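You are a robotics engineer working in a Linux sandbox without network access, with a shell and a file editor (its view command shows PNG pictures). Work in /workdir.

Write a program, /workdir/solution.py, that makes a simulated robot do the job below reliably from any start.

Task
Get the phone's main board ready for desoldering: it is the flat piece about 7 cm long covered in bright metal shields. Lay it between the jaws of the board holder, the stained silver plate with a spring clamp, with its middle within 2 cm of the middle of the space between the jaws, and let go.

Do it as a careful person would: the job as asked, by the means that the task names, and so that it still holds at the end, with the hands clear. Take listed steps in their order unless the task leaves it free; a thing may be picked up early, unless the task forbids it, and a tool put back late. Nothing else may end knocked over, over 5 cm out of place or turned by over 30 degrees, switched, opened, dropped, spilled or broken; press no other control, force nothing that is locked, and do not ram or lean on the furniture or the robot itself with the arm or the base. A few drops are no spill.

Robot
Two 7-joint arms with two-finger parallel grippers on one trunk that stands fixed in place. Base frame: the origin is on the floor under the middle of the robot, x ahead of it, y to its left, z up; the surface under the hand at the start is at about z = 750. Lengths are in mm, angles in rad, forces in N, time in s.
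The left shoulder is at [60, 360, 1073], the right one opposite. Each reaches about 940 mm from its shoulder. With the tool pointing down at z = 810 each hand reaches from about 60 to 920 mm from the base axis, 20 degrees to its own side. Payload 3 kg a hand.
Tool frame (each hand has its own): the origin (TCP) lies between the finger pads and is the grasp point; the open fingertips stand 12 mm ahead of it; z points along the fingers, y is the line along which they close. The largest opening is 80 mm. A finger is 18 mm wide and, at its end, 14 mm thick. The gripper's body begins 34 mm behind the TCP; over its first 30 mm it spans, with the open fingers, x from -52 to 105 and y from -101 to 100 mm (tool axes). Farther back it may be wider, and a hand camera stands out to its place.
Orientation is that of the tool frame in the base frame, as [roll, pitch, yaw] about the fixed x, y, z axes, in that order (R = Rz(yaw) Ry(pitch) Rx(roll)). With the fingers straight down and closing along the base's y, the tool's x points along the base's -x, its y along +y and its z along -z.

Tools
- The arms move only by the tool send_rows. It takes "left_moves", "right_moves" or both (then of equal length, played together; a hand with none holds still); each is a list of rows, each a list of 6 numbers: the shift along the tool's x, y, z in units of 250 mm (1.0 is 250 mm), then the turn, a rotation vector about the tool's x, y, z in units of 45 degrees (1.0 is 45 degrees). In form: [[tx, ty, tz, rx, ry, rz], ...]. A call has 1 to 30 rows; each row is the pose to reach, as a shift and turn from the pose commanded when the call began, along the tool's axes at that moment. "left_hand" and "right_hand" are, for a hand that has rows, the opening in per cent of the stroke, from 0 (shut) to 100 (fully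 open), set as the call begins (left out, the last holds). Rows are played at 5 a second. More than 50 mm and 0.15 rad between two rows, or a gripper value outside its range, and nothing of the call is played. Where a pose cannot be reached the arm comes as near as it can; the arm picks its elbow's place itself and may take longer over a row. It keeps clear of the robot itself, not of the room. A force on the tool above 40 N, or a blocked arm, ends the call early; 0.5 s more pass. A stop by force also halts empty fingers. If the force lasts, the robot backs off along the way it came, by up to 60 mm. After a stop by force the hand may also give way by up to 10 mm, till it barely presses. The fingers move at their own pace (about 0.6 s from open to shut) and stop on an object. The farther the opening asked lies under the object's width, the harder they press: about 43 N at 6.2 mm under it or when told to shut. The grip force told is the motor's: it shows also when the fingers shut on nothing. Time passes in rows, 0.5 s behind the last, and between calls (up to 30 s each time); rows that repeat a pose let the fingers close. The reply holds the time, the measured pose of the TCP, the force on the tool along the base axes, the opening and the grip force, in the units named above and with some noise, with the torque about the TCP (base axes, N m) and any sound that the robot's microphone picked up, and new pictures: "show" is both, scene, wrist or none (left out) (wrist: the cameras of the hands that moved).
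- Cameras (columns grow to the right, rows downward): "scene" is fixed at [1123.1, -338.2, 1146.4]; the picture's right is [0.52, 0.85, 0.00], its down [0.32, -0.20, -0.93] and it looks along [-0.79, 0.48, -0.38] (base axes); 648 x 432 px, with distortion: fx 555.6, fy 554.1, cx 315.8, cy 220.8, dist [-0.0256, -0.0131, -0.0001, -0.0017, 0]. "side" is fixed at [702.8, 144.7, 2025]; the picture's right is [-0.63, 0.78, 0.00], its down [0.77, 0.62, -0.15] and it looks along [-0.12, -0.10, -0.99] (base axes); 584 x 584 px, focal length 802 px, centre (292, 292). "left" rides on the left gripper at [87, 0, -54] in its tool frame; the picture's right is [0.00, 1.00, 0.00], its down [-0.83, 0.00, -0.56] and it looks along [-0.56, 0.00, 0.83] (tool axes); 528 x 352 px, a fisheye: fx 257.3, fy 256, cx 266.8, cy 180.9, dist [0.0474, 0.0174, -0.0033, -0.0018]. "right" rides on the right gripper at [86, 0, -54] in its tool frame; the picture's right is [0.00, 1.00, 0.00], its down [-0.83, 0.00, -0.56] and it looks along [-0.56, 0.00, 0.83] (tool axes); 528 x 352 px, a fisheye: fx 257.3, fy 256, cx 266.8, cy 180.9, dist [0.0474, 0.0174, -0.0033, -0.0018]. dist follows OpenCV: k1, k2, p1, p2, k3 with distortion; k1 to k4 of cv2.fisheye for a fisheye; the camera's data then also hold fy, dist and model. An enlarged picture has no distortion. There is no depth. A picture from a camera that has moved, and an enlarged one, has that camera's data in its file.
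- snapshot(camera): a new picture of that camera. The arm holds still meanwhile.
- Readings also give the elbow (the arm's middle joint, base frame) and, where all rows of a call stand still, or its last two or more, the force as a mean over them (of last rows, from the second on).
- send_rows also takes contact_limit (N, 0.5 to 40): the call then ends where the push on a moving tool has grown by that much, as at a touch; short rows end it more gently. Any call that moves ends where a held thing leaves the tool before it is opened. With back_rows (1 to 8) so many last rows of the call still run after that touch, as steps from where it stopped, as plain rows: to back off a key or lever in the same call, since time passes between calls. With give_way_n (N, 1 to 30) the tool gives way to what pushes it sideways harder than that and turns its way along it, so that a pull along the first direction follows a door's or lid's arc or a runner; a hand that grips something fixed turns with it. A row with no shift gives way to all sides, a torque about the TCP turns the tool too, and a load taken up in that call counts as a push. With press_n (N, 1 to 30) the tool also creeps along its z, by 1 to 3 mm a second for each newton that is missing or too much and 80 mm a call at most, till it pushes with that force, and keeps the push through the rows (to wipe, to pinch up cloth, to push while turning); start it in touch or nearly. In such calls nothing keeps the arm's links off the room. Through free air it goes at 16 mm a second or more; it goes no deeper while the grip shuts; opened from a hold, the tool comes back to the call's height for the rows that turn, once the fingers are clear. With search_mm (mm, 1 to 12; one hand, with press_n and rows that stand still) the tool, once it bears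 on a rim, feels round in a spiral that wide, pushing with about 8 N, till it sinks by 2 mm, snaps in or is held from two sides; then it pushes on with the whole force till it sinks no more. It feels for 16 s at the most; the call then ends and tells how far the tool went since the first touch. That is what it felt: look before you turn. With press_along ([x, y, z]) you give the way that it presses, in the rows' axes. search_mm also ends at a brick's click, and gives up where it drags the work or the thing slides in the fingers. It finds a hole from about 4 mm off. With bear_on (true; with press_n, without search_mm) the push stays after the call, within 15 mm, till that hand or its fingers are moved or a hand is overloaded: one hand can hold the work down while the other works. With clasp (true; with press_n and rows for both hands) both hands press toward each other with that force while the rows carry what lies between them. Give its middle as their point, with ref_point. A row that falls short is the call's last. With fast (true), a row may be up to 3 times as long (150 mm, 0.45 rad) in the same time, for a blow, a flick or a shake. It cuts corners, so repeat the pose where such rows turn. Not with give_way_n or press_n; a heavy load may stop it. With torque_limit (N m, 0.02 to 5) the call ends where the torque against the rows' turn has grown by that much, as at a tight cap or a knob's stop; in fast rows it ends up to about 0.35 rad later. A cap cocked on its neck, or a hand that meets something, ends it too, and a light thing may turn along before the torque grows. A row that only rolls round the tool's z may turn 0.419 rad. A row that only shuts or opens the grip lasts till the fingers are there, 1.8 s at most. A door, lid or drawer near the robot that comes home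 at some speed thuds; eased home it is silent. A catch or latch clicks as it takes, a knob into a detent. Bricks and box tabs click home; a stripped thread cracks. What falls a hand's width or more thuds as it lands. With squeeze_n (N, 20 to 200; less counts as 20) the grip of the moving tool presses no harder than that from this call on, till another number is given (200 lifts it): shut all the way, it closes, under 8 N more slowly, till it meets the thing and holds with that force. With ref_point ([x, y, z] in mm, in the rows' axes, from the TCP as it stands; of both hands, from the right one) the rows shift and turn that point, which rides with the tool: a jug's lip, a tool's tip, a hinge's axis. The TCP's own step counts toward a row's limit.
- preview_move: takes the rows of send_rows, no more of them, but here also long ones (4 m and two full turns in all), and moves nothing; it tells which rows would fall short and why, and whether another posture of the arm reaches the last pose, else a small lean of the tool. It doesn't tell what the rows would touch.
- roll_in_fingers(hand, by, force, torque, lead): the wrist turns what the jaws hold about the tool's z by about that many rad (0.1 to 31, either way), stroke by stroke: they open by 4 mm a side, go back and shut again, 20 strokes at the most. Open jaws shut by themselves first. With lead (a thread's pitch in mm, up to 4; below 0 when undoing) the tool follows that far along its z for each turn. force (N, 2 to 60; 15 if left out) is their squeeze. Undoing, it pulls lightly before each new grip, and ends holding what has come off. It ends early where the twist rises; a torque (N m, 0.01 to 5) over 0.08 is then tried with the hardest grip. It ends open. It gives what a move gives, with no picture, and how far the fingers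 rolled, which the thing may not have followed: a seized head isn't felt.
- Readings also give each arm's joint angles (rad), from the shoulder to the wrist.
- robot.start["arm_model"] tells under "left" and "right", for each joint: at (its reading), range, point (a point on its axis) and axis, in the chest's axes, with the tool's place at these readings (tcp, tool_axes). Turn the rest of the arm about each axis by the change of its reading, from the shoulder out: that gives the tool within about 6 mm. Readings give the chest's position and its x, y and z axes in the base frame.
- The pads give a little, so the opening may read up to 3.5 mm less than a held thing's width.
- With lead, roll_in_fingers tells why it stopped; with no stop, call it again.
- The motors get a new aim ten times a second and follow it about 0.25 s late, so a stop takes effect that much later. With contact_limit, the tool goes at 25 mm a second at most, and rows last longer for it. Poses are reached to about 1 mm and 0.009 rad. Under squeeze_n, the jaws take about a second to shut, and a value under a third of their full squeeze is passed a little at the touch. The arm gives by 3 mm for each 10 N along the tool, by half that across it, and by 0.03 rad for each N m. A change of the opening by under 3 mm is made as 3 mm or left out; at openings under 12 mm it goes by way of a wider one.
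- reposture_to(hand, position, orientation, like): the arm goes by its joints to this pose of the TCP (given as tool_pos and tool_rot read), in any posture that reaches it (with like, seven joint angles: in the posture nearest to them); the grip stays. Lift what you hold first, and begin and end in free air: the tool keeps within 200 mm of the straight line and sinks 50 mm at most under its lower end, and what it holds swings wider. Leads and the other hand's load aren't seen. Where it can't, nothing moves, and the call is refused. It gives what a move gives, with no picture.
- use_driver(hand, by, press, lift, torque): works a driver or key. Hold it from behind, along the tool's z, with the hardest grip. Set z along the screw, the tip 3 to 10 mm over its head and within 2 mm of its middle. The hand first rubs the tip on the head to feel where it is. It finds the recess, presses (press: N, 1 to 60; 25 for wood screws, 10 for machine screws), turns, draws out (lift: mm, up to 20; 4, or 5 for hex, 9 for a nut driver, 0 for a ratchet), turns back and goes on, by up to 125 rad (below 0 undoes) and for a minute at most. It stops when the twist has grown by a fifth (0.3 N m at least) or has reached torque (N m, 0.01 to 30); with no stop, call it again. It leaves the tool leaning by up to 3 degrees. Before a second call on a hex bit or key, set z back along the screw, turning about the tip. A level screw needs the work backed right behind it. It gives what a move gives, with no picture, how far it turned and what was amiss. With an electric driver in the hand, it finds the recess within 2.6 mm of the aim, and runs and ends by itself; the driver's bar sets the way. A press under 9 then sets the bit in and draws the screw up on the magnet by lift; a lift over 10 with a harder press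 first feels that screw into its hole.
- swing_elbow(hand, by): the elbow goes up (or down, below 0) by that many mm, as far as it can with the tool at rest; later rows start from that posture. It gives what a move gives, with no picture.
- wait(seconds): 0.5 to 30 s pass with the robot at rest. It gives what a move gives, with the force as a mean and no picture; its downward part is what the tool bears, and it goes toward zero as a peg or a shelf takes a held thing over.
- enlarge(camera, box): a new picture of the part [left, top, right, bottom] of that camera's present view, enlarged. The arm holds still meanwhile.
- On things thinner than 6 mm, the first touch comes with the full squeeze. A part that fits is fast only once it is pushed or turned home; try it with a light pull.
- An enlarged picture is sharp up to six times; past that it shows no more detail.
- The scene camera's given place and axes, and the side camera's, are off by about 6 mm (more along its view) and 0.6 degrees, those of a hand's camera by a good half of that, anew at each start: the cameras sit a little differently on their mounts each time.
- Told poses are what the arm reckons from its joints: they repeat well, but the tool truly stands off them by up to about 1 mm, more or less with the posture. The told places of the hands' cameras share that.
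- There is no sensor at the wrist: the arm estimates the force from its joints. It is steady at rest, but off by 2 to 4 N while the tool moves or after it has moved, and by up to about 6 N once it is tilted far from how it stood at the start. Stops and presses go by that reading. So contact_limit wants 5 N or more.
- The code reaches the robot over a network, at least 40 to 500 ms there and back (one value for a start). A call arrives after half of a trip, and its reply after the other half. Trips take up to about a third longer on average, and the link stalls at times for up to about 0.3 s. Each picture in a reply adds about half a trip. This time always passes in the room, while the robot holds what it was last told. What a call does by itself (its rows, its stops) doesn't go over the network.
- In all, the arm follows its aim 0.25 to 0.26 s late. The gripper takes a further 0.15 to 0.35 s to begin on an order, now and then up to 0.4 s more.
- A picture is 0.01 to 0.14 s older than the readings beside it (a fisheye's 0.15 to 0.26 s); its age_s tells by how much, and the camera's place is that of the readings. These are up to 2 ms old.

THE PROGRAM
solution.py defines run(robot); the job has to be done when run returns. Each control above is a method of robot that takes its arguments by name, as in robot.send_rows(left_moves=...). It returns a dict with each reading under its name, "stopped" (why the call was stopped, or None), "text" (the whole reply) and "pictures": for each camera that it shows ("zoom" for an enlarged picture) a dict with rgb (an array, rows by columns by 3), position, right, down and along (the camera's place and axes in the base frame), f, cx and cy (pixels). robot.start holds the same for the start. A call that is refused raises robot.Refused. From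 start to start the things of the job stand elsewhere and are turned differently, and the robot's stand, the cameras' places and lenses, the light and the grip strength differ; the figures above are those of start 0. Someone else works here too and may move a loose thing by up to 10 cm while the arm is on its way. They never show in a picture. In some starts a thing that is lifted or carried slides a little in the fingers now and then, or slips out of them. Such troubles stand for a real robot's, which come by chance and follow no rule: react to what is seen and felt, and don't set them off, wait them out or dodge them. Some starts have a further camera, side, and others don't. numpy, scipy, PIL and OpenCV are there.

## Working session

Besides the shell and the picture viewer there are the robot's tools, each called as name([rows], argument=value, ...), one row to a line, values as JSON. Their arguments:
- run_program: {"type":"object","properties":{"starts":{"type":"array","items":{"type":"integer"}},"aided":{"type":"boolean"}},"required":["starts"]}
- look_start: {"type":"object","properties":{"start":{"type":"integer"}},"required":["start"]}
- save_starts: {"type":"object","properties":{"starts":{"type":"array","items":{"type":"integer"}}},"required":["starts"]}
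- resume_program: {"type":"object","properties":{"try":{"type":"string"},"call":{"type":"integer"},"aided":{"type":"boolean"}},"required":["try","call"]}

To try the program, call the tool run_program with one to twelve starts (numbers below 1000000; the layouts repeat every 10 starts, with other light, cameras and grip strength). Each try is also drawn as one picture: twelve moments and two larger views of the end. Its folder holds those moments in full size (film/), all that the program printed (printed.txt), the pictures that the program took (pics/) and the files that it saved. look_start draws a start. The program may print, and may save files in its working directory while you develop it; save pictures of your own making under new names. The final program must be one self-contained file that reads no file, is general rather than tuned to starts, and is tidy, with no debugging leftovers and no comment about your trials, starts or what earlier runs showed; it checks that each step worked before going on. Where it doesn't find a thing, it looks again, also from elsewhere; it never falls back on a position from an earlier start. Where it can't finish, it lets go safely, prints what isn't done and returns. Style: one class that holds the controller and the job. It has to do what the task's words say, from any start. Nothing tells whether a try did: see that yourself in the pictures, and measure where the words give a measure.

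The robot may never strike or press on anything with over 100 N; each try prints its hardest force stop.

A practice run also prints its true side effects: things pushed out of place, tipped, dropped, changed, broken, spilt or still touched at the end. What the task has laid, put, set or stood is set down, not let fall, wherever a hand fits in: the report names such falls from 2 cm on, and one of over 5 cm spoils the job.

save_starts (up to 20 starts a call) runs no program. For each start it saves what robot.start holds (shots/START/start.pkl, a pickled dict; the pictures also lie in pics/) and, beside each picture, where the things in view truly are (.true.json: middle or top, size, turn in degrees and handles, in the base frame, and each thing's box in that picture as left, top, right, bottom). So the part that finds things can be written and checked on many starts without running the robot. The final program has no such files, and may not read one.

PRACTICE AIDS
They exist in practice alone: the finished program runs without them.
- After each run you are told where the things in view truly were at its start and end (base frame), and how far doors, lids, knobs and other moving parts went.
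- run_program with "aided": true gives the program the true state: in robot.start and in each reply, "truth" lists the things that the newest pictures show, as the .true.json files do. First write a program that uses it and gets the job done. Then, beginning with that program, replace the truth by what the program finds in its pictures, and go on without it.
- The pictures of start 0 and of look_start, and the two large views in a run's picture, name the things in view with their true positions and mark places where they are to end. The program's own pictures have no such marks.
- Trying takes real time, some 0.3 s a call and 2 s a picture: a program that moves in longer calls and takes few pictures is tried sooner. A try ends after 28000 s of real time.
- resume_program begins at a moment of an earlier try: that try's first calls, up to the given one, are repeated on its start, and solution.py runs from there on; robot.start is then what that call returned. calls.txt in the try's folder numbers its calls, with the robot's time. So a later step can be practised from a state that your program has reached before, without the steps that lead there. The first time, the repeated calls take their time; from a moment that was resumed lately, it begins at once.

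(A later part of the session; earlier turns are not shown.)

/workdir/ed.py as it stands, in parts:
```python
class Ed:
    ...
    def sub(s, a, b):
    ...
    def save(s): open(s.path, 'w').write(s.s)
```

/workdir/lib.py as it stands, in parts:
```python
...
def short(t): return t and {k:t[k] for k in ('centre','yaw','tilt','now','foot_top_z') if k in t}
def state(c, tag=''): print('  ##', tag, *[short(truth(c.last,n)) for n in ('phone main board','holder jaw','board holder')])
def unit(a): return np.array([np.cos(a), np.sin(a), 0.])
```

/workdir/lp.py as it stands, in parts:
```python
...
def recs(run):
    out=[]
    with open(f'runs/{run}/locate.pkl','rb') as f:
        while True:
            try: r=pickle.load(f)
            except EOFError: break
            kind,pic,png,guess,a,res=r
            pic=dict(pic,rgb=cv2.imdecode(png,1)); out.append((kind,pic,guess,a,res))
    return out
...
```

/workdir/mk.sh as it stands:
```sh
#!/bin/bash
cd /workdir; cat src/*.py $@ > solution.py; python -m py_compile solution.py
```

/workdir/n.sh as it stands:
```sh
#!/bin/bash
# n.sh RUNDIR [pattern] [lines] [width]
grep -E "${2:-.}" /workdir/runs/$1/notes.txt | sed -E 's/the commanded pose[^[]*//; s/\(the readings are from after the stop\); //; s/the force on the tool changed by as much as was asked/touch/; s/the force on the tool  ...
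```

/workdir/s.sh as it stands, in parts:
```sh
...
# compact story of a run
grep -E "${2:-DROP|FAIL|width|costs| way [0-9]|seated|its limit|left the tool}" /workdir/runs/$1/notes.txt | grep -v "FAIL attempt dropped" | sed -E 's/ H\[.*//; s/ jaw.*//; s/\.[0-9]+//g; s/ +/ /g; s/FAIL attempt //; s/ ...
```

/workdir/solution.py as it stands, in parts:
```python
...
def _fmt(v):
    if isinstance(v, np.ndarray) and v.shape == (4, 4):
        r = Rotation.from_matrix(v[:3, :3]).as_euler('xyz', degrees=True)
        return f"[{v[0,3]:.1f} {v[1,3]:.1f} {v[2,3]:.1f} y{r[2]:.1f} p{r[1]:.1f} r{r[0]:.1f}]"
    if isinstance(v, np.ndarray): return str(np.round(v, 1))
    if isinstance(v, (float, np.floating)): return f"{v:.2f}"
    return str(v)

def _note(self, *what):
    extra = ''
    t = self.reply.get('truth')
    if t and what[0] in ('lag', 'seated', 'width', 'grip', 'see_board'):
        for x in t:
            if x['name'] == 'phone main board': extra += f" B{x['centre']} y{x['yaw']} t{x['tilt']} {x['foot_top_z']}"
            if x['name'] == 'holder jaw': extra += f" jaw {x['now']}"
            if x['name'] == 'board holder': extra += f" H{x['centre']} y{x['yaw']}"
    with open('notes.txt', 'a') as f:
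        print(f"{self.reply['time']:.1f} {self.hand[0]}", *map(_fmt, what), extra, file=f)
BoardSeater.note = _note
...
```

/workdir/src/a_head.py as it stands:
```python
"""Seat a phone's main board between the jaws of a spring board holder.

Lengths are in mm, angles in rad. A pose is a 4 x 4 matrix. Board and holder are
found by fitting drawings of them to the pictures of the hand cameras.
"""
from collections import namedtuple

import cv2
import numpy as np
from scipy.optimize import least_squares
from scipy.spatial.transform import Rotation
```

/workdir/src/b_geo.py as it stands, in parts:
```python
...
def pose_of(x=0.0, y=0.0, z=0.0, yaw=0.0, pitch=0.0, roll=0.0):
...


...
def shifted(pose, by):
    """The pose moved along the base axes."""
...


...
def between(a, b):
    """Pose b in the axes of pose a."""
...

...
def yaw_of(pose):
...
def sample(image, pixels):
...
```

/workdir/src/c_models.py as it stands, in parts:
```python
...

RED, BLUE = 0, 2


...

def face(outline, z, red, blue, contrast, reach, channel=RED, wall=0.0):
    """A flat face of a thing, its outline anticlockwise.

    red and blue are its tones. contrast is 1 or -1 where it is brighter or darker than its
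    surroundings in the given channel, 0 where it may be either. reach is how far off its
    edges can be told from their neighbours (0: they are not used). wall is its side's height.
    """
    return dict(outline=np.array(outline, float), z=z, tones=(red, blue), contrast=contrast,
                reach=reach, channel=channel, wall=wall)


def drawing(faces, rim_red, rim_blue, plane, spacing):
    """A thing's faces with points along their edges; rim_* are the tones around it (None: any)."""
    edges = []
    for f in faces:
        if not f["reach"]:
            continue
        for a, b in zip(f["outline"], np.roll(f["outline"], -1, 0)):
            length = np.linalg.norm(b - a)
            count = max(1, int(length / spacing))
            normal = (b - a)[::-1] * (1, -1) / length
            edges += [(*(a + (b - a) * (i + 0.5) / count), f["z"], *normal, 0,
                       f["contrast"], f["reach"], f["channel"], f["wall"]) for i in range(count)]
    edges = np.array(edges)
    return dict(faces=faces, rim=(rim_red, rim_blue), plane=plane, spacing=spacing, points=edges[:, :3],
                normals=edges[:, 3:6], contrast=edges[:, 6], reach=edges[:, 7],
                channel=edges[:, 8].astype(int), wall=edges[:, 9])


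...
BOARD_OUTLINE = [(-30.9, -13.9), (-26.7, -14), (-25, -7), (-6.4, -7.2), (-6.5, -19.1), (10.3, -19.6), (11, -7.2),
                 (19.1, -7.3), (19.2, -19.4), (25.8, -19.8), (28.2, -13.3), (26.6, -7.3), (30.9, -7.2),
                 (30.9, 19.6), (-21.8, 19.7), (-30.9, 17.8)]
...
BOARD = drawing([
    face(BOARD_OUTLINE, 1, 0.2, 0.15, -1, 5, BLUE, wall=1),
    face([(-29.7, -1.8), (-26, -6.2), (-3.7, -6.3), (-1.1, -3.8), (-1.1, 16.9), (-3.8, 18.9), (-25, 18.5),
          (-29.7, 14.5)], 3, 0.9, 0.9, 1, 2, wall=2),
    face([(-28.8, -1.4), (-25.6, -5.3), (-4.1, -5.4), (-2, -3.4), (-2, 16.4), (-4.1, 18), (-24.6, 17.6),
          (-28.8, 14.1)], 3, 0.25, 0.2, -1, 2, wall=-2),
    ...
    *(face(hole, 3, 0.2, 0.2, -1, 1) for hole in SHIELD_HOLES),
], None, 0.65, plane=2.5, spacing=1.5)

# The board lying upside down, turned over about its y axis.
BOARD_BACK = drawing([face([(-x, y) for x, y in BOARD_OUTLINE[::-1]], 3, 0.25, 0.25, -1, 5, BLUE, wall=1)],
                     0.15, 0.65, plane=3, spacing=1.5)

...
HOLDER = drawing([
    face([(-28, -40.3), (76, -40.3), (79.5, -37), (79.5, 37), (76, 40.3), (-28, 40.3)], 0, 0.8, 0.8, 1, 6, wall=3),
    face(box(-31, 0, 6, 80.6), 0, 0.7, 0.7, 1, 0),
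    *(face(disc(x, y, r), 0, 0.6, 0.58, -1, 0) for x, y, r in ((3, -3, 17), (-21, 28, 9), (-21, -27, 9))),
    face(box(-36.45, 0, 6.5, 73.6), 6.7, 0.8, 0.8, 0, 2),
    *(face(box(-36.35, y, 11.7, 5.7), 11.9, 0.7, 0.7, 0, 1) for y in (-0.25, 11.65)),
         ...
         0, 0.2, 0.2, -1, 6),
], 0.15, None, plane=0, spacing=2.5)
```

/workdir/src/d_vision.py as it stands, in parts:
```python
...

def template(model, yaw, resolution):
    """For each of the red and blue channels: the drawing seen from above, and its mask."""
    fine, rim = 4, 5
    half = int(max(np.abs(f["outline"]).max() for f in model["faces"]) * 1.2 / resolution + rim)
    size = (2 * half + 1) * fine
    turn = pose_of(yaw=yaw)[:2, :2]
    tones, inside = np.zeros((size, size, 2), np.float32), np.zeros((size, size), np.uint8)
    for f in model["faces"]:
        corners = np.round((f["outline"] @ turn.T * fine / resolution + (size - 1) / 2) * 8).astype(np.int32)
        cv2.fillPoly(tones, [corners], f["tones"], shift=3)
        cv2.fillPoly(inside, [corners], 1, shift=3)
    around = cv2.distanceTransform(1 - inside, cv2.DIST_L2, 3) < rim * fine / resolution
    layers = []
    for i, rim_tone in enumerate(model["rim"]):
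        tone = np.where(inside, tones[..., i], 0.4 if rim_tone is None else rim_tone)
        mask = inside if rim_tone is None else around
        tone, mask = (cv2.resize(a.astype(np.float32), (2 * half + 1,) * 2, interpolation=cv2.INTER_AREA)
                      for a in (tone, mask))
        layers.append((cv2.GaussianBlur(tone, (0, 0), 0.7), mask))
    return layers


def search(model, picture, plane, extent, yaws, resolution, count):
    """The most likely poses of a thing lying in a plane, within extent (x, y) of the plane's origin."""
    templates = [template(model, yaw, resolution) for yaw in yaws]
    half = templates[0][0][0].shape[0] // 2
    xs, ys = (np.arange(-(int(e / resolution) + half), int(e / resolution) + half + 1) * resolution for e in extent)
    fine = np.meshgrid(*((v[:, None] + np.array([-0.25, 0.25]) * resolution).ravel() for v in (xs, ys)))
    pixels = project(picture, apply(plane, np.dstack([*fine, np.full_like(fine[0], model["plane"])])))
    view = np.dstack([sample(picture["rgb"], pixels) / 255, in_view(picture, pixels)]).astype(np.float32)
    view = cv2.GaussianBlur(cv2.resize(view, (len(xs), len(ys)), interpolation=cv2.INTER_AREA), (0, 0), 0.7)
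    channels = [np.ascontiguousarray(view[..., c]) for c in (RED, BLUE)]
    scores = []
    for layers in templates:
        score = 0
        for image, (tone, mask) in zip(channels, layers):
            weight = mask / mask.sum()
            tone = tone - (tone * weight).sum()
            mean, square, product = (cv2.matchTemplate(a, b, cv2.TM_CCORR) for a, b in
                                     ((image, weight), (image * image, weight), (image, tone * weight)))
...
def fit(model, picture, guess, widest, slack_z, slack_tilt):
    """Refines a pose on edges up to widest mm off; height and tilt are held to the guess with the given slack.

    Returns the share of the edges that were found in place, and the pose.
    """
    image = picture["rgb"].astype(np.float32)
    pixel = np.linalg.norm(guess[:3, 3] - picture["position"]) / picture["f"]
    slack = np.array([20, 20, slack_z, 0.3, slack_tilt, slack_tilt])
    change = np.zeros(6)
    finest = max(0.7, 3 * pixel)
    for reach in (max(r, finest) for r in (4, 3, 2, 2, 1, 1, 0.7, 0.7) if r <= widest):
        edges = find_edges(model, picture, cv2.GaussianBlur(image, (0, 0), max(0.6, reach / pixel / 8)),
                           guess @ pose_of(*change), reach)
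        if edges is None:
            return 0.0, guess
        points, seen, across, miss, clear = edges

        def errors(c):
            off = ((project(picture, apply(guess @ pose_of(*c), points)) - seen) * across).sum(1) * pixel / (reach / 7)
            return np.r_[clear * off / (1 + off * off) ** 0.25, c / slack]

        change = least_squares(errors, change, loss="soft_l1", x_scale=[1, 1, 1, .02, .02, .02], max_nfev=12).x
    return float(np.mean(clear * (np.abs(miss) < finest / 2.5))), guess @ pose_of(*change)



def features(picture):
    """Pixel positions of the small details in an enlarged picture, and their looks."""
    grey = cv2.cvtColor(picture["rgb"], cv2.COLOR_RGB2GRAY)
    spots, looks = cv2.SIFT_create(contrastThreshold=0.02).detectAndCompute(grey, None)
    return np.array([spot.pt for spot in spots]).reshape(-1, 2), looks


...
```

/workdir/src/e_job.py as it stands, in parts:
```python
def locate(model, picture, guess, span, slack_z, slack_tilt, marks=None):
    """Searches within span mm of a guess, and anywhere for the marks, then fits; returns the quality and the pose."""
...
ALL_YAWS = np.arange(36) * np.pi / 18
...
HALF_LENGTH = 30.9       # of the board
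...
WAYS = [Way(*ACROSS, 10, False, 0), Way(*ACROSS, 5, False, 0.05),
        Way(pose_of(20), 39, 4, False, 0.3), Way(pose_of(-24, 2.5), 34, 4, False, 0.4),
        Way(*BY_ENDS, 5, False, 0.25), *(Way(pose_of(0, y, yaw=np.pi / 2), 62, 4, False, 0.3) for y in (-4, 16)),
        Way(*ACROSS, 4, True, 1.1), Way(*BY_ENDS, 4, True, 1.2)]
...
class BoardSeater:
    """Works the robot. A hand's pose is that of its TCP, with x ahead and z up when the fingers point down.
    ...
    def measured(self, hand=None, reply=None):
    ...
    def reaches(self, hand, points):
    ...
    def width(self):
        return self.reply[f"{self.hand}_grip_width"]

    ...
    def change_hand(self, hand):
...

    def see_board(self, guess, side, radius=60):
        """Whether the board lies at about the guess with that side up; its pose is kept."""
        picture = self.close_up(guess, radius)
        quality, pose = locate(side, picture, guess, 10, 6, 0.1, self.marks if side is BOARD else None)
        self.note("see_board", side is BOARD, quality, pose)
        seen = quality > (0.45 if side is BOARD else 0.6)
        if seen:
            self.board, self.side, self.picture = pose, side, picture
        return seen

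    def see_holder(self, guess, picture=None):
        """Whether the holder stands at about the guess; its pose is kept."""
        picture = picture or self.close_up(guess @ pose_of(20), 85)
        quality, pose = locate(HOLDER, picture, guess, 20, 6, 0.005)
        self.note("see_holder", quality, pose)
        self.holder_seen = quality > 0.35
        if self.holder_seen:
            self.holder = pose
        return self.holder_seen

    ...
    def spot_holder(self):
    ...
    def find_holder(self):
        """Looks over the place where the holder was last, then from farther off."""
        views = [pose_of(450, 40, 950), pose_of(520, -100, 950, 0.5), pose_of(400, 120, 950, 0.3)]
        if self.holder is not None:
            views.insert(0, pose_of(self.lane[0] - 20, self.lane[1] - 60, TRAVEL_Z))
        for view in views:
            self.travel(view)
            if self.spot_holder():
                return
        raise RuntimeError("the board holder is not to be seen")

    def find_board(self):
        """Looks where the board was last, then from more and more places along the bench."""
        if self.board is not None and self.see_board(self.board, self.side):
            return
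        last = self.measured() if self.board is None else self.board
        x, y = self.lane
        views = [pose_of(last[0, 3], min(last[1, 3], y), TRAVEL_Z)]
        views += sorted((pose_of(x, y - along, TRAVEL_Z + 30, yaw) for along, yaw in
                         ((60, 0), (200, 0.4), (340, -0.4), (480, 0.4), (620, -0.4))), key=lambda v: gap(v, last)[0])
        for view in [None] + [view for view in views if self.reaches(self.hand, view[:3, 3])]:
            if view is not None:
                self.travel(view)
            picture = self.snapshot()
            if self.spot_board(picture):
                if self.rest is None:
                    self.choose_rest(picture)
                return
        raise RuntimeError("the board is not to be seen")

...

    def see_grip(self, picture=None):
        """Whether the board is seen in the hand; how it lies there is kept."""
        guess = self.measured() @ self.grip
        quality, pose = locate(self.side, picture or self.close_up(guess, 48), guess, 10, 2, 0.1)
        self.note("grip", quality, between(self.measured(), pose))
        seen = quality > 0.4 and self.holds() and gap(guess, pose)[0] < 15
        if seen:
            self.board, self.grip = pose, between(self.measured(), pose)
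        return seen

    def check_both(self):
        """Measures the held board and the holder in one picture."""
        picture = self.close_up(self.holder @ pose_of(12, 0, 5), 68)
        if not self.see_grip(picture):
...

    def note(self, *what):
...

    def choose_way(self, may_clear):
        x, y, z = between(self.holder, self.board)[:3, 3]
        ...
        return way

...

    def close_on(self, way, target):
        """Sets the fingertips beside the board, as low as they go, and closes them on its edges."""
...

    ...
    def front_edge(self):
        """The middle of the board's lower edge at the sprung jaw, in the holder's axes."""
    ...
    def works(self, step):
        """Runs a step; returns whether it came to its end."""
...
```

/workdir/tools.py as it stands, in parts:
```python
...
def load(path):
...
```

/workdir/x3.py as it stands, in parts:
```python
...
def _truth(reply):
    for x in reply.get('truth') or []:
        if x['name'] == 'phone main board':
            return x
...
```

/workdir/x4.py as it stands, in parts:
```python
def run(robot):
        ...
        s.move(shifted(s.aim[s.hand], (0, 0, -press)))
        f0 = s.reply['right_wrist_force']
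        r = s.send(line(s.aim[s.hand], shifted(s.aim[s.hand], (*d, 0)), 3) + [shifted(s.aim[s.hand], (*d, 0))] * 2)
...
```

View /workdir/view/a.png

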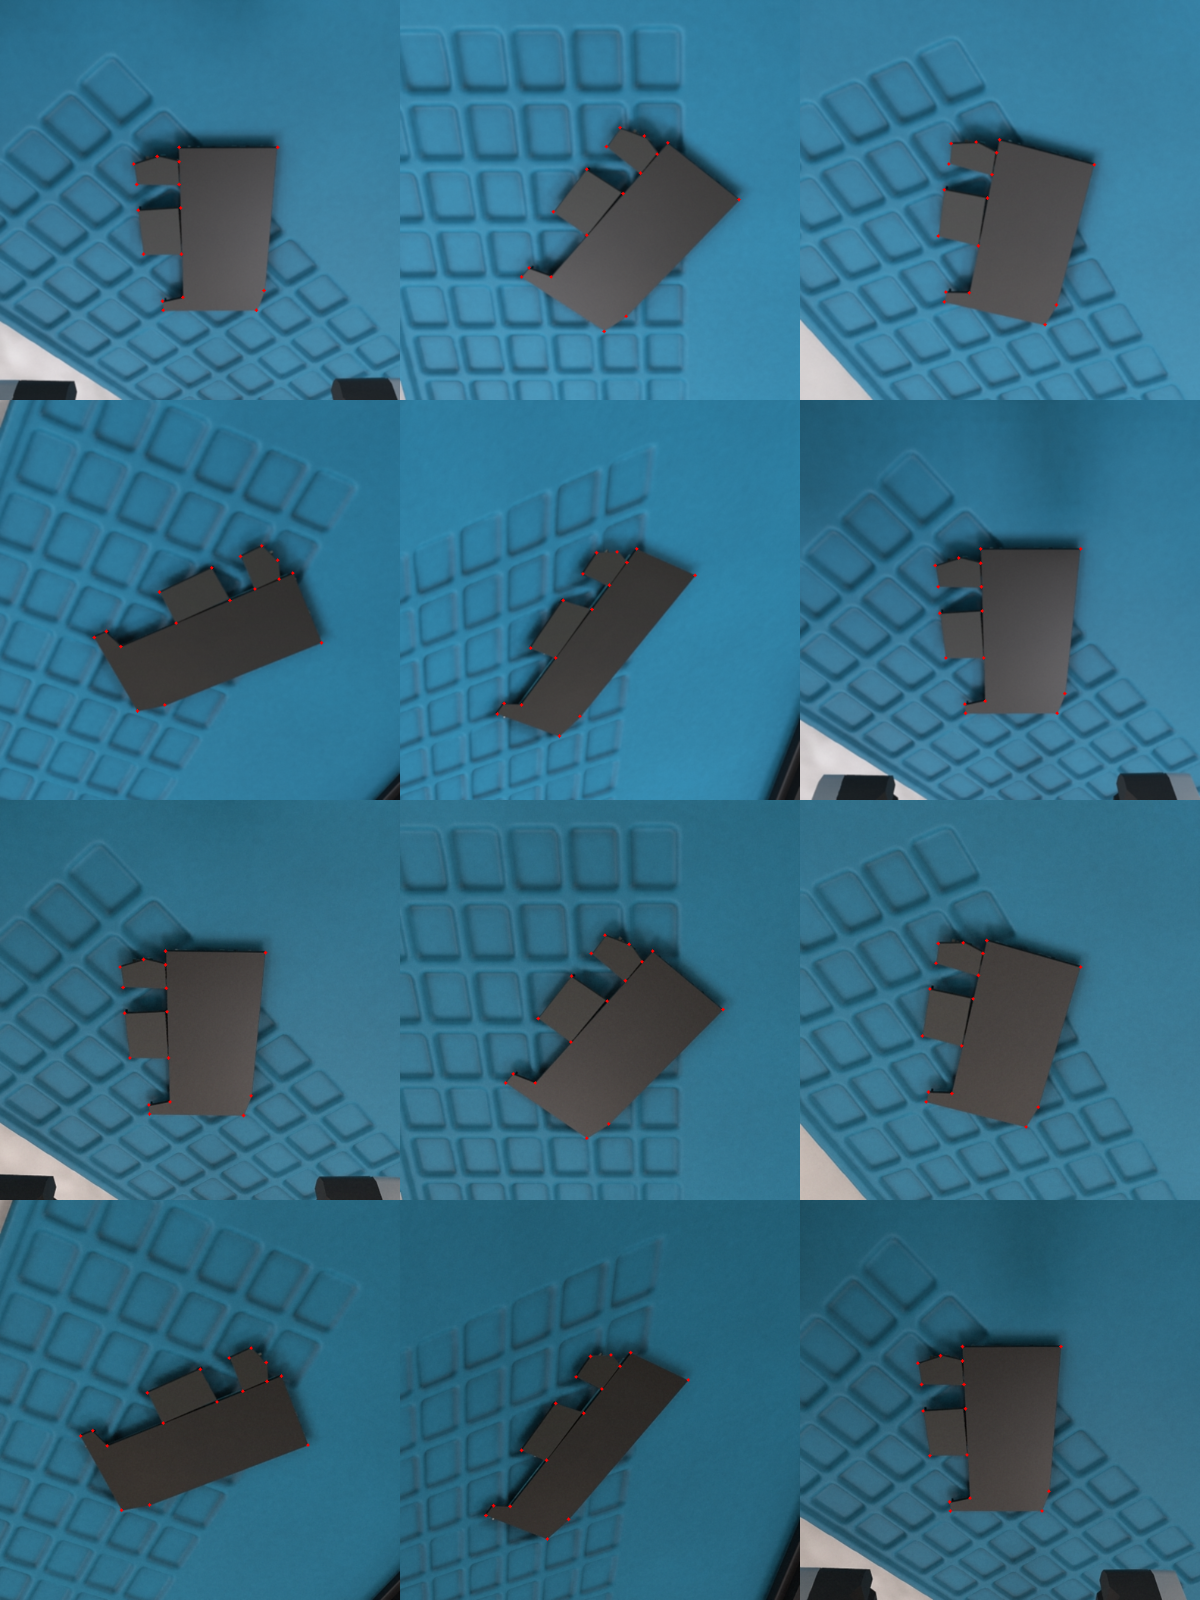

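```bash
cd /workdir && cat vt.py | head -20; cat > bk.py <<'EOF'
import numpy as np, cv2, pickle, sys
from lp import recs
from tools import load
exec(open('src/a_head.py').read()+open('src/b_geo.py').read()+open('src/c_models.py').read()+open('src/d_vision.py').read())
exec(open('src/e_job.py').read().split('# ---------------------------------------------------------------- the job')[0])
O=[(-x, y) for x, y in BOARD_OUTLINE[::-1]]
M={'blue':BOARD_BACK,
 'red':drawing([face(O,3,0.25,0.25,0,5,RED)],0.15,0.65,3,1.5),
 'both':drawing([face(O,3,0.25,0.25,0,5,RED),face(O,3,0.25,0.25,-1,5,BLUE,wall=1)],0.15,0.65,3,1.5),
 'both0':drawing([face(O,3,0.25,0.25,0,5,RED),face(O,3,0.25,0.25,0,5,BLUE)],0.15,0.65,3,1.5),
}
for run,c in (('026_start18',(576,-208.5)),('026_start3',(576,-209))):
    R=recs(run)
    for i,(name,pic,guess,a,r) in enumerate(R[:70]):
        if name=='HOLDER' and a[0]==10:
            good=np.hypot(*(r[1][:2,3]-c))<3 and abs(yaw_of(r[1])+0.7)<0.1
            q=[locate(m,pic,guess,*a)[0] for m in M.values()]
            if good or max(q)>0.35: print(run,i,good,np.round(q,2),r[1][:2,3].round(0),round(yaw_of(r[1]),1))
EOF
python bk.py
```

```text
import importlib.util, sys, time, glob
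from tools import *
exec(''.join(open(f).read() for f in ('src/a_head.py','src/b_geo.py','src/c_models.py','src/d_vision.py')))
def desc(T): 
    r=Rotation.from_matrix(T[:3,:3]).as_euler('xyz',degrees=True)
    return f"[{T[0,3]:.1f} {T[1,3]:.1f} {T[2,3]:.1f}] yaw {r[2]:.1f} p {r[1]:.1f} r {r[0]:.1f}"
def overlay(pic,*pairs,sc=2):
    im=cv2.resize(pic['rgb'],None,fx=sc,fy=sc,interpolation=cv2.INTER_CUBIC)
    for m,T in pairs:
        e=find_edges(m,pic,cv2.GaussianBlur(pic['rgb'].astype(np.float32),(0,0),0.6),T,0.7)
        if e is None: continue
        for uv,mi,cl in zip(project(pic,apply(T,e[0])),e[3],e[4]):
            cv2.circle(im,(int(round((uv[0]+.5)*sc-.5)),int(round((uv[1]+.5)*sc-.5))),1,(0,255,0) if cl>.5 and abs(mi)<.28 else (255,0,0),-1)
    return im
026_start18 16 True [0.27 0.6  0.43 0.53] [ 576. -208.] -0.7
026_start18 25 True [0.31 0.63 0.46 0.53] [ 577. -208.] -0.7
026_start18 34 True [0.32 0.56 0.43 0.53] [ 576. -208.] -0.7
026_start18 36 False [0.26 0.33 0.31 0.36] [669. 131.] -0.0
026_start18 37 False [0.38 0.31 0.32 0.32] [734. 135.] 3.0
026_start18 43 True [0.52 0.54 0.52 0.52] [ 578. -207.] -0.7
026_start18 44 False [0.36 0.27 0.3  0.3 ] [ 586. -198.] 2.4
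026_start18 52 False [0.43 0.84 0.64 0.76] [ 577. -205.] -0.7
026_start18 53 False [0.3  0.5  0.37 0.46] [ 581. -189.] 2.5
026_start18 61 True [0.75 0.65 0.69 0.64] [ 576. -209.] -0.7
026_start18 62 True [0.29 0.59 0.44 0.53] [ 576. -209.] -0.7
026_start18 68 True [0.28 0.58 0.43 0.52] [ 576. -208.] -0.7
026_start3 16 True [0.38 0.65 0.52 0.6 ] [ 576. -209.] -0.7
026_start3 25 True [0.35 0.67 0.51 0.58] [ 575. -209.] -0.7
026_start3 34 True [0.39 0.63 0.51 0.59] [ 574. -208.] -0.7
026_start3 36 False [0.39 0.39 0.38 0.36] [741. 145.] 3.0
026_start3 37 False [0.33 0.42 0.35 0.41] [667. 134.] -0.0
026_start3 43 True [0.59 0.54 0.56 0.55] [ 575. -211.] -0.7
026_start3 44 False [0.41 0.3  0.34 0.32] [ 583. -201.] 2.4
026_start3 52 False [0.54 0.86 0.7  0.79] [ 572. -208.] -0.7
026_start3 53 False [0.33 0.51 0.41 0.47] [ 579. -196.] 2.4
026_start3 61 True [0.78 0.7  0.74 0.69] [ 576. -209.] -0.7
026_start3 62 True [0.39 0.64 0.51 0.58] [ 576. -209.] -0.7
026_start3 68 True [0.39 0.63 0.51 0.58] [ 576. -209.] -0.7
```

```bash
cd /workdir && cp src/c_models.py c_models_v1.py && cp src/d_vision.py d_vision_v1.py && cp src/e_job.py e_job_v3.py && cat ed.py && python - <<'EOF'
import re
p='src/c_models.py'; s=open(p).read()
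s=s.replace('''RED, BLUE = 0, 2
''','''# A picture's channels; in the middle one, plain grey stays dark even beside the blue mat's shadows.
RED, DEEP_BLUE, BLUE = range(3)
CHANNELS = np.float32([[1, 0, 0], [-1.5, 0, 2.5], [0, 0, 1]])
''')
s=s.replace('''def drawing(faces, rim_red, rim_blue, plane, spacing):
    """A thing's faces with points along their edges; rim_* are the tones around it (None: any)."""''','''def drawing(faces, rim, plane, spacing):
    """A thing's faces with points along their edges; rim names two channels and the tones around it (None: any)."""''')
s=s.replace("rim=(rim_red, rim_blue)","rim=rim")
s=s.replace("def face(outline, z, red, blue, contrast","def face(outline, z, tone, blue, contrast")
s=s.replace("red and blue are its tones.","tone and blue are its tones in the drawing's two channels.")
s=s.replace("tones=(red, blue)","tones=(tone, blue)")
s=s.replace("], None, 0.65, plane=2.5","], {RED: None, BLUE: 0.65}, plane=2.5")
s=s.replace('''3, 0.25, 0.25, -1, 5, BLUE, wall=1)],
                     0.15, 0.65, plane=3''','''3, 0.25, 0.25, -1, 5, DEEP_BLUE)],
                     {DEEP_BLUE: 0.9, BLUE: 0.65}, plane=3''')
s=s.replace("], 0.15, None, plane=0","], {RED: 0.15, BLUE: None}, plane=0")
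open(p,'w').write(s)
p='src/d_vision.py'; s=open(p).read()
s=s.replace('"""For each of the red and blue channels: the drawing seen from above, and its mask."""','"""For each of its two channels: the drawing seen from above, and its mask."""')
s=s.replace('enumerate(model["rim"])','enumerate(model["rim"].values())')
s=s.replace('sample(picture["rgb"], pixels) / 255, in_view','sample(channels_of(picture), pixels) / 255, in_view')
s=s.replace("for c in (RED, BLUE)]",'for c in model["rim"]]')
s=s.replace('image = picture["rgb"].astype(np.float32)','image = channels_of(picture)')
s=s.replace('def template(','''def channels_of(picture):
    return np.clip(picture["rgb"] @ CHANNELS.T, 0, 255)


def template(''')
s=s.replace("\n\n\n\ndef features","\n\n\ndef features")
open(p,'w').write(s)
EOF
cat > bk.py <<'EOF'
import numpy as np, cv2, pickle, sys, glob
from lp import recs
from tools import load
exec(open('src/a_head.py').read()+open('src/b_geo.py').read()+open('src/c_models.py').read()+open('src/d_vision.py').read())
exec(open('src/e_job.py').read().split('class BoardSeater')[0])
for run,c in (('026_start18',(576,-208.5)),('026_start3',(576,-209))):
    R=recs(run)
    for i,(name,pic,guess,a,r) in enumerate(R[:70]):
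        if name=='HOLDER' and a[0]==10:
            good=np.hypot(*(r[1][:2,3]-c))<3 and abs(yaw_of(r[1])+0.7)<0.1
            q,T=locate(BOARD_BACK,pic,guess,*a)
            if good or q>0.3: print(run,i,good,np.round(q,2),T[:3,3].round(0),round(yaw_of(T),1))
for f in ('037','211','158'):
    pic=load(f'runs/023_start24/pics/{f}_zoom.png')
    c=search(BOARD_BACK,pic,pose_of(581,-277,753),(40,40),ALL_YAWS,1.5,3)
    for s,g in c:
        q,T=locate(BOARD_BACK,pic,g,10,6,0.1)
        print(f,round(s,2),round(q,2),T[:3,3].round(0),round(yaw_of(T),2))
for f in sorted(glob.glob('runs/023_start24/pics/*_right.png'))[:14]:
    pic=load(f)
    plane=pose_of(*pic['position'][:2]+(86,0),753)
    c=search(BOARD_BACK,pic,plane,(min(330,1.4*(pic['position'][2]-753)),)*2,ALL_YAWS,1.5,4)
    print(f[-14:],pic['position'].round(0),[(round(s,2),*g[:2,3].round(0).astype(int).tolist(),round(yaw_of(g),1)) for s,g in c])
EOF
python bk.py
```

```text
class Ed:
    def __init__(s, path='src/e_job.py'): s.path = path; s.s = open(path).read()
    def rep(s, a, b, new):
        i = s.s.index(a); j = s.s.index(b, i) if b else len(s.s)
        s.s = s.s[:i] + new + s.s[j:]
    def sub(s, a, b):
        assert a in s.s, a
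        s.s = s.s.replace(a, b)
    def save(s): open(s.path, 'w').write(s.s)
026_start18 16 True 0.67 [ 575. -208.  754.] -0.7
026_start18 17 False 0.41 [ 582. -198.  756.] 2.4
026_start18 25 True 0.72 [ 576. -208.  755.] -0.7
026_start18 26 False 0.31 [ 576. -207.  756.] 2.4
026_start18 28 False 0.39 [526. -90. 725.] 0.1
026_start18 34 True 0.75 [ 575. -207.  755.] -0.7
026_start18 35 False 0.31 [ 587. -202.  747.] 2.5
026_start18 37 False 0.44 [745. 140. 747.] 3.0
026_start18 43 True 0.84 [ 577. -208.  753.] -0.7
026_start18 44 False 0.34 [ 583. -200.  757.] 2.5
026_start18 46 False 0.36 [ 524. -101.  751.] 0.1
026_start18 52 False 0.85 [ 577. -204.  756.] -0.7
026_start18 54 False 0.37 [736. 137. 757.] 3.0
026_start18 61 True 0.96 [ 576. -210.  752.] -0.7
026_start18 62 True 0.69 [ 576. -208.  753.] -0.7
026_start18 68 True 0.69 [ 576. -208.  753.] -0.7
026_start18 69 False 0.4 [ 582. -198.  755.] 2.4
026_start3 16 True 0.8 [ 575. -208.  754.] -0.7
026_start3 17 False 0.46 [ 582. -198.  756.] 2.4
026_start3 25 True 0.77 [ 574. -209.  755.] -0.7
026_start3 26 False 0.36 [ 573. -209.  756.] 2.4
026_start3 28 False 0.4 [522. -86. 726.] 0.1
026_start3 34 True 0.78 [ 574. -207.  754.] -0.7
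026_start3 35 False 0.43 [ 580. -197.  757.] 2.4
026_start3 36 False 0.31 [753. 148. 746.] 2.9
026_start3 37 False 0.34 [666. 133. 756.] -0.1
026_start3 43 True 0.9 [ 575. -211.  753.] -0.7
026_start3 45 False 0.32 [ 517. -117.  770.] -3.1
026_start3 46 False 0.32 [ 519. -100.  751.] -0.0
026_start3 52 False 0.91 [ 572. -207.  755.] -0.7
026_start3 53 False 0.53 [ 579. -196.  757.] 2.4
026_start3 54 False 0.4 [734. 138. 752.] 3.0
026_start3 61 True 0.99 [ 576. -210.  754.] -0.7
026_start3 62 True 0.8 [ 576. -208.  753.] -0.7
026_start3 68 True 0.8 [ 576. -208.  753.] -0.7
026_start3 69 False 0.45 [ 583. -199.  755.] 2.4
037 0.77 0.81 [ 576. -274.  756.] 3.1
037 0.64 0.33 [ 576. -274.  756.] -0.04
037 0.5 0.05 [ 596. -270.  749.] 2.27
211 0.88 0.91 [ 576. -273.  756.] 3.1
211 0.66 0.2 [ 581. -277.  744.] 0.17
211 0.51 0.08 [ 585. -269.  761.] 2.18
158 0.88 0.9 [ 576. -273.  756.] 3.1
158 0.66 0.31 [ 573. -280.  764.] 0.03
158 0.51 0.07 [ 589. -270.  756.] 2.2
/000_right.png [ 524. -214. 1031.] [(0.69, 671, -334, -2.3), (0.68, 763, -175, -1.6), (0.67, 499, -95, 3.1), (0.66, 499, -100, 0.0)]
/008_right.png [ 413. -260. 1013.] [(0.7, 673, -344, -2.1), (0.68, 514, -99, 0.0), (0.66, 799, -556, 2.4), (0.64, 773, -123, -1.6)]
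/038_right.png [ 491. -256.  870.] [(0.75, 576, -273, 3.1), (0.68, 660, -223, 3.1), (0.67, 667, -345, -1.9), (0.65, 685, -222, 3.1)]
/046_right.png [ 489. -261.  956.] [(0.88, 576, -273, 3.1), (0.71, 671, -346, -1.9), (0.68, 576, -277, 0.2), (0.68, 855, -211, 0.0)]
/054_right.png [ 464. -298.  986.] [(0.89, 576, -275, 3.1), (0.71, 668, -347, -1.9), (0.68, 576, -284, 0.0), (0.67, 796, -496, 2.6)]
/062_right.png [464. -90. 986.] [(0.83, 577, -271, 3.1), (0.68, 515, -99, 0.0), (0.67, 577, -274, 0.2), (0.65, 515, -94, 3.1)]
/070_right.png [ 464. -370.  986.] [(0.88, 578, -271, 3.1), (0.73, 727, -601, -0.7), (0.7, 577, -282, 0.0), (0.68, 670, -348, -1.7)]
/078_right.png [464. -18. 986.] [(0.67, 512, -100, 0.0), (0.66, 574, -265, 3.1), (0.64, 648, 215, -1.6), (0.64, 574, -271, 0.2)]
/086_right.png [457. 156. 986.] [(0.65, 515, -96, 0.0), (0.64, 747, 371, 0.5), (0.63, 770, -126, 1.6), (0.63, 648, 206, -1.6)]
/094_right.png [457. 156. 986.] [(0.65, 515, -96, 0.0), (0.64, 747, 371, 0.5), (0.63, 770, -126, 1.6), (0.62, 648, 206, -1.6)]
1002_right.png [463. -19. 986.] [(0.67, 514, -100, 0.0), (0.66, 574, -268, 3.1), (0.65, 649, 216, -1.6), (0.64, 574, -271, 0.2)]
1009_right.png [455. 154. 986.] [(0.65, 514, -96, 0.0), (0.64, 747, 370, 0.5), (0.64, 835, 154, 0.0), (0.62, 763, 202, 0.2)]
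1016_right.png [455. 154. 986.] [(0.66, 834, 154, 0.0), (0.64, 513, -95, 0.0), (0.64, 747, 370, 0.5), (0.63, 769, -125, 1.6)]
1023_right.png [ 487. -262.  956.] [(0.86, 576, -273, 3.1), (0.71, 672, -346, -1.9), (0.68, 849, -216, 0.0), (0.68, 576, -277, 0.2)]
```

```bash
cd /workdir && ./n.sh 026_start18 'SIDE|FAIL|foot|over|width|left the' 60 130 | tail -n +6; sed -n 1,200p src/e_job.py | grep -n "make_room" ; grep -n "def make_room" -A 16 src/e_job.py
```

```text
141 r SIDE False [576.2 -209.4 751.5 y-39.9 p-0 r-0.6] 
206.6 r width 38.10 [579.5 -212.1 767.4 y-39.6 p-17.5 r-0]  B[574, -208, 756] y-131 t176 [753, 758]
217.5 r foot [-34.8 0.2 26.2 y0.1 p51.6 r0] 26.47 
222 r STOP row 21: the held thing left the tool; [579.2 -211.1 777.2 y-40.2 p34.5 r0] [0.5, 0.4, -0.7] 30.20 None 
222 r FAIL turn_over row 21: the held thing left the tool 
235.7 r SIDE True [596.2 -200.8 753.8 y-35.4 p-0.1 r-0.3] 
254.1 r width 38.40 [597.8 -202.5 765.5 y-35.4 p-0.1 r-0.1]  B[594, -200, 755] y-125 t1 [753, 757]
285.8 r width 38.10 [568.4 -202.7 767.5 y-40.1 p-17.2 r0.5]  B[566, -201, 755] y-129 t0 [753, 756]
296.5 r foot [-34.7 0.2 27.5 y0.5 p51.3 r0.5] 26.47 
301.5 r over [569.1 -202.8 785.2 y-40.1 p34.9 r0.1] 38.10 
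354.6 r SIDE False [576.8 -210.7 751.4 y-39.9 p0 r-0.6] 
420.3 r width 38.10 [579.4 -212.6 767.4 y-40 p-17.1 r0]  B[574, -209, 755] y-131 t177 [753, 758]
431.3 r foot [-34.3 0.1 26.3 y0.3 p51.5 r0.4] 26.47 
436.1 r over [580.5 -213.9 781.3 y-40 p34.6 r0.2] 38.10 
442.9 r SIDE True [587.6 -221.9 753.9 y-40 p0.4 r-0.2] 
460.2 r width 38.40 [590.6 -223.9 765.3 y-39.8 p0.1 r-0.1]  B[587, -221, 755] y-130 t0 [753, 757]
491.6 r width 38.40 [568.6 -203.1 767.3 y-40 p-17.1 r0]  B[564, -199, 755] y-130 t1 [753, 757]
503.1 r foot [-34.9 0.4 25 y-0.1 p51.3 r0.3] 26.47 
508 r over [568.3 -200.6 784.9 y-39.8 p35 r0.1] 38.40 
514.9 r SIDE True [536.6 -176.3 752.9 y-38.1 p0.3 r-0.4] 
531.1 r width 38.40 [538.4 -176.8 765.2 y-38 p0 r0]  B[535, -174, 755] y-128 t0 [753, 757]
562.5 r width 38.40 [569.4 -203.1 767.3 y-40.1 p-16.9 r-0.1]  B[564, -199, 755] y-130 t0 [753, 756]
573.7 r foot [-35.3 -0.3 25.5 y0.3 p51.7 r0.2] 26.47 
578.5 r over [570 -202.8 782.8 y-39.9 p35.3 r-0.1] 38.40 
302:    def make_room(self):
303-        """Takes the left hand away from the holder, which it looks for on its way."""
304-        self.move(WAY_OUT["right"][0])
305-        self.hand = "left"
306-        start = self.aim["left"]
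307-        aside = shifted(start, (0, WAY_OUT["left"][0][1, 3] - start[1, 3], 0))
308-        for view in (aside, *WAY_OUT["left"]):
309-            self.move(view)
310-            if not self.holder_seen:
311-                self.spot_holder()
312-
313-    def outward(self, pose):
314-        """The upright pose of the hand at a pose, half a turn round if it would else face its shoulder."""
315-        facing = pose[:2, 0] @ self.from_shoulder(self.hand, pose[:3, 3]) > 0
316-        return pose_of(*pose[:3, 3], yaw_of(pose) + (0 if facing else np.pi))
317-
318-    def grip_pose(self, way):
```

```bash
cd /workdir && cat > e1.py <<'EOF'
import re
from ed import Ed
e=Ed()
e.s=re.sub(r'\n +self\.note\(.*\)(?=\n)','',e.s)
e.sub('''    def note(self, *what):
        pass

''','')
e.sub('''        length, slope = HALF_LENGTH + abs(self.grip[0, 3]) * 0, back + forward
        length = HALF_LENGTH + between(spot, self.board)[0, 3]
''','''        length, slope = HALF_LENGTH + between(spot, self.board)[0, 3], back + forward
''')
e.sub('''        self.done = False
''','''        self.blanks = 0          # searches in a row that have found nothing
        self.done = False
''')
e.sub('''            if self.spot_holder():
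                return
        raise''','''            if self.spot_holder():
                return
        self.blanks += 1
        raise''')
e.sub('''                return
        raise RuntimeError("the board is not to be seen")''','''                return
        self.blanks += 1
        raise RuntimeError("the board is not to be seen")''')
e.sub('''        if not self.holder_seen:
            self.find_holder()
        self.find_board()
''','''        if self.blanks:
            self.change_hand(OTHER[self.hand])
        if not self.holder_seen:
            self.find_holder()
        self.find_board()
        self.blanks = 0
''')
e.sub('''        placer, other = ("right", "left") if self.reaches("right", self.holder[:3, 3]) else ("left", "right")
        self.change_hand(placer if self.reaches(placer, self.board[:3, 3]) else other)''','''        placer = "right" if self.reaches("right", self.holder[:3, 3]) else "left"
        self.change_hand(placer if self.reaches(placer, self.board[:3, 3]) else OTHER[placer])''')
e.sub('''            if self.done:
                break
        self.works(self.withdraw)''','''            if self.done or self.blanks == SEARCHES:
                break
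        self.works(self.withdraw)''')
e.sub('''ATTEMPTS = 40
''','''ATTEMPTS = 40
SEARCHES = 4             # of the whole bench, by the two hands in turn
OTHER = {"left": "right", "right": "left"}
''')
e.sub('''            self.grip[1, 3] = 0
''','''            self.grip[1, 3] = 0
            self.tried = self.tried[:-1]
''')
e.sub("self.tried = []          # the ways that were tried since the board was last lifted, with its pose then","self.tried = []          # the ways that have missed since the board was last lifted, with its pose then")
e.save()
EOF
PYTHONPATH=. python e1.py; cat > dev.py <<'EOF'


def _fmt(v):
    if isinstance(v, np.ndarray) and v.shape == (4, 4):
        r = Rotation.from_matrix(v[:3, :3]).as_euler('xyz', degrees=True)
        return f"[{v[0,3]:.1f} {v[1,3]:.1f} {v[2,3]:.1f} y{r[2]:.1f} p{r[1]:.1f} r{r[0]:.1f}]"
    if isinstance(v, np.ndarray): return str(np.round(v, 1))
    if isinstance(v, (float, np.floating)): return f"{v:.2f}"
    return str(v)

def _note(self, *what):
    extra = ''
    t = self.reply.get('truth')
    if t and what[0] in ('lag', 'seated', 'width', 'grip', 'see_board'):
        for x in t:
            if x['name'] == 'phone main board': extra += f" B{x['centre']} y{x['yaw']} t{x['tilt']} {x['foot_top_z']}"
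            if x['name'] == 'holder jaw': extra += f" jaw {x['now']}"
            if x['name'] == 'board holder': extra += f" H{x['centre']} y{x['yaw']}"
    with open('notes.txt', 'a') as f:
        print(f"{self.reply['time']:.1f} {self.hand[0]}", *map(_fmt, what), extra, file=f)
BoardSeater.note = _note
_send = BoardSeater.send
def _send2(self, poses, opening=None, **o):
    r = _send(self, poses, opening, **o)
    if r: self.note('STOP', r, self.measured(), self.reply[self.hand + '_wrist_force'], self.reply[self.hand + '_grip_width'], self.reply.get('sound'))
    return r
BoardSeater.send = _send2
import pickle
_locate = locate
_last = [None]
def locate(model, picture, guess, *a):
    r = _last[0] = _locate(model, picture, guess, *a)
    if picture is not None:
        with open('locate.pkl', 'ab') as f:
            pickle.dump(('BOARD' if model is BOARD else 'HOLDER' if model is HOLDER else 'BACK', {k: v for k, v in picture.items() if k != 'rgb'}, cv2.imencode('.png', picture['rgb'])[1], guess, a, r), f)
    return r
def _wrap(name, after):
    old = getattr(BoardSeater, name)
    def new(self, *a, **k):
        r = None
        try:
            r = old(self, *a, **k)
            return r
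        finally:
            after(self, r, *a)
    new.__name__ = name
    setattr(BoardSeater, name, new)
_wrap('see_board', lambda s, r, g, side, *a: s.note('see_board', side is BOARD, *_last[0]))
_wrap('see_holder', lambda s, r, *a: s.note('see_holder', *_last[0]))
_wrap('see_grip', lambda s, r, *a: s.note('grip', _last[0][0], between(s.measured(), _last[0][1])))
_wrap('choose_rest', lambda s, r, *a: s.note('rest', s.rest))
_wrap('check_both', lambda s, r: s.note('both', between(s.holder, s.board), s.front_edge()))
_wrap('choose_way', lambda s, r, *a: (s.note('costs []', s.board), s.note('way', [w is r for w in WAYS].index(True))))
_wrap('gauge', lambda s, r: s.note('sight', s.sight_error.get(s.hand)))
_wrap('close_on', lambda s, r, *a: s.note('width', s.width(), s.measured()))
_wrap('nudge', lambda s, r, *a: s.note('lag', between(s.aim[s.hand], s.measured())))
_wrap('turn_over', lambda s, r: s.note('FAIL-not TURNED OVER'))
_wrap('seated', lambda s, r: r and s.note('seated', between(s.holder, s.board)))
def _works(self, step):
    try: step()
    except (RuntimeError, self.robot.Refused) as e:
        self.note("FAIL", step.__name__, str(e)[:60]); return False
    return True
BoardSeater.works = _works
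EOF
cat > x9.py <<'EOF'


_make_room = BoardSeater.make_room
def _mr(self):
    _make_room(self)
    rng = np.random.default_rng(int(self.robot.start['right_tool_pos'][0] * 10))
    a = rng.uniform(0, 2 * np.pi); d = rng.uniform(30, 80)
    off = np.array([d * np.cos(a), -abs(d * np.sin(a)), 0])
    self.note('FAIL-not holder belief shifted', off)
    self.holder = shifted(self.holder, off) @ pose_of(yaw=rng.uniform(-0.4, 0.4))
    self.lane = self.holder[:2, 3]
_mr.__name__ = 'make_room'
BoardSeater.make_room = _mr
EOF
./mk.sh dev.py x9.py; awk 'length>120{print FILENAME": "FNR": "length}' src/*.py
```

```text
src/c_models.py: 20: 122
src/d_vision.py: 90: 124
src/e_job.py: 8: 124
src/e_job.py: 234: 121
src/e_job.py: 347: 121
src/e_job.py: 434: 127
src/e_job.py: 479: 121
src/e_job.py: 531: 127
src/e_job.py: 536: 123
```

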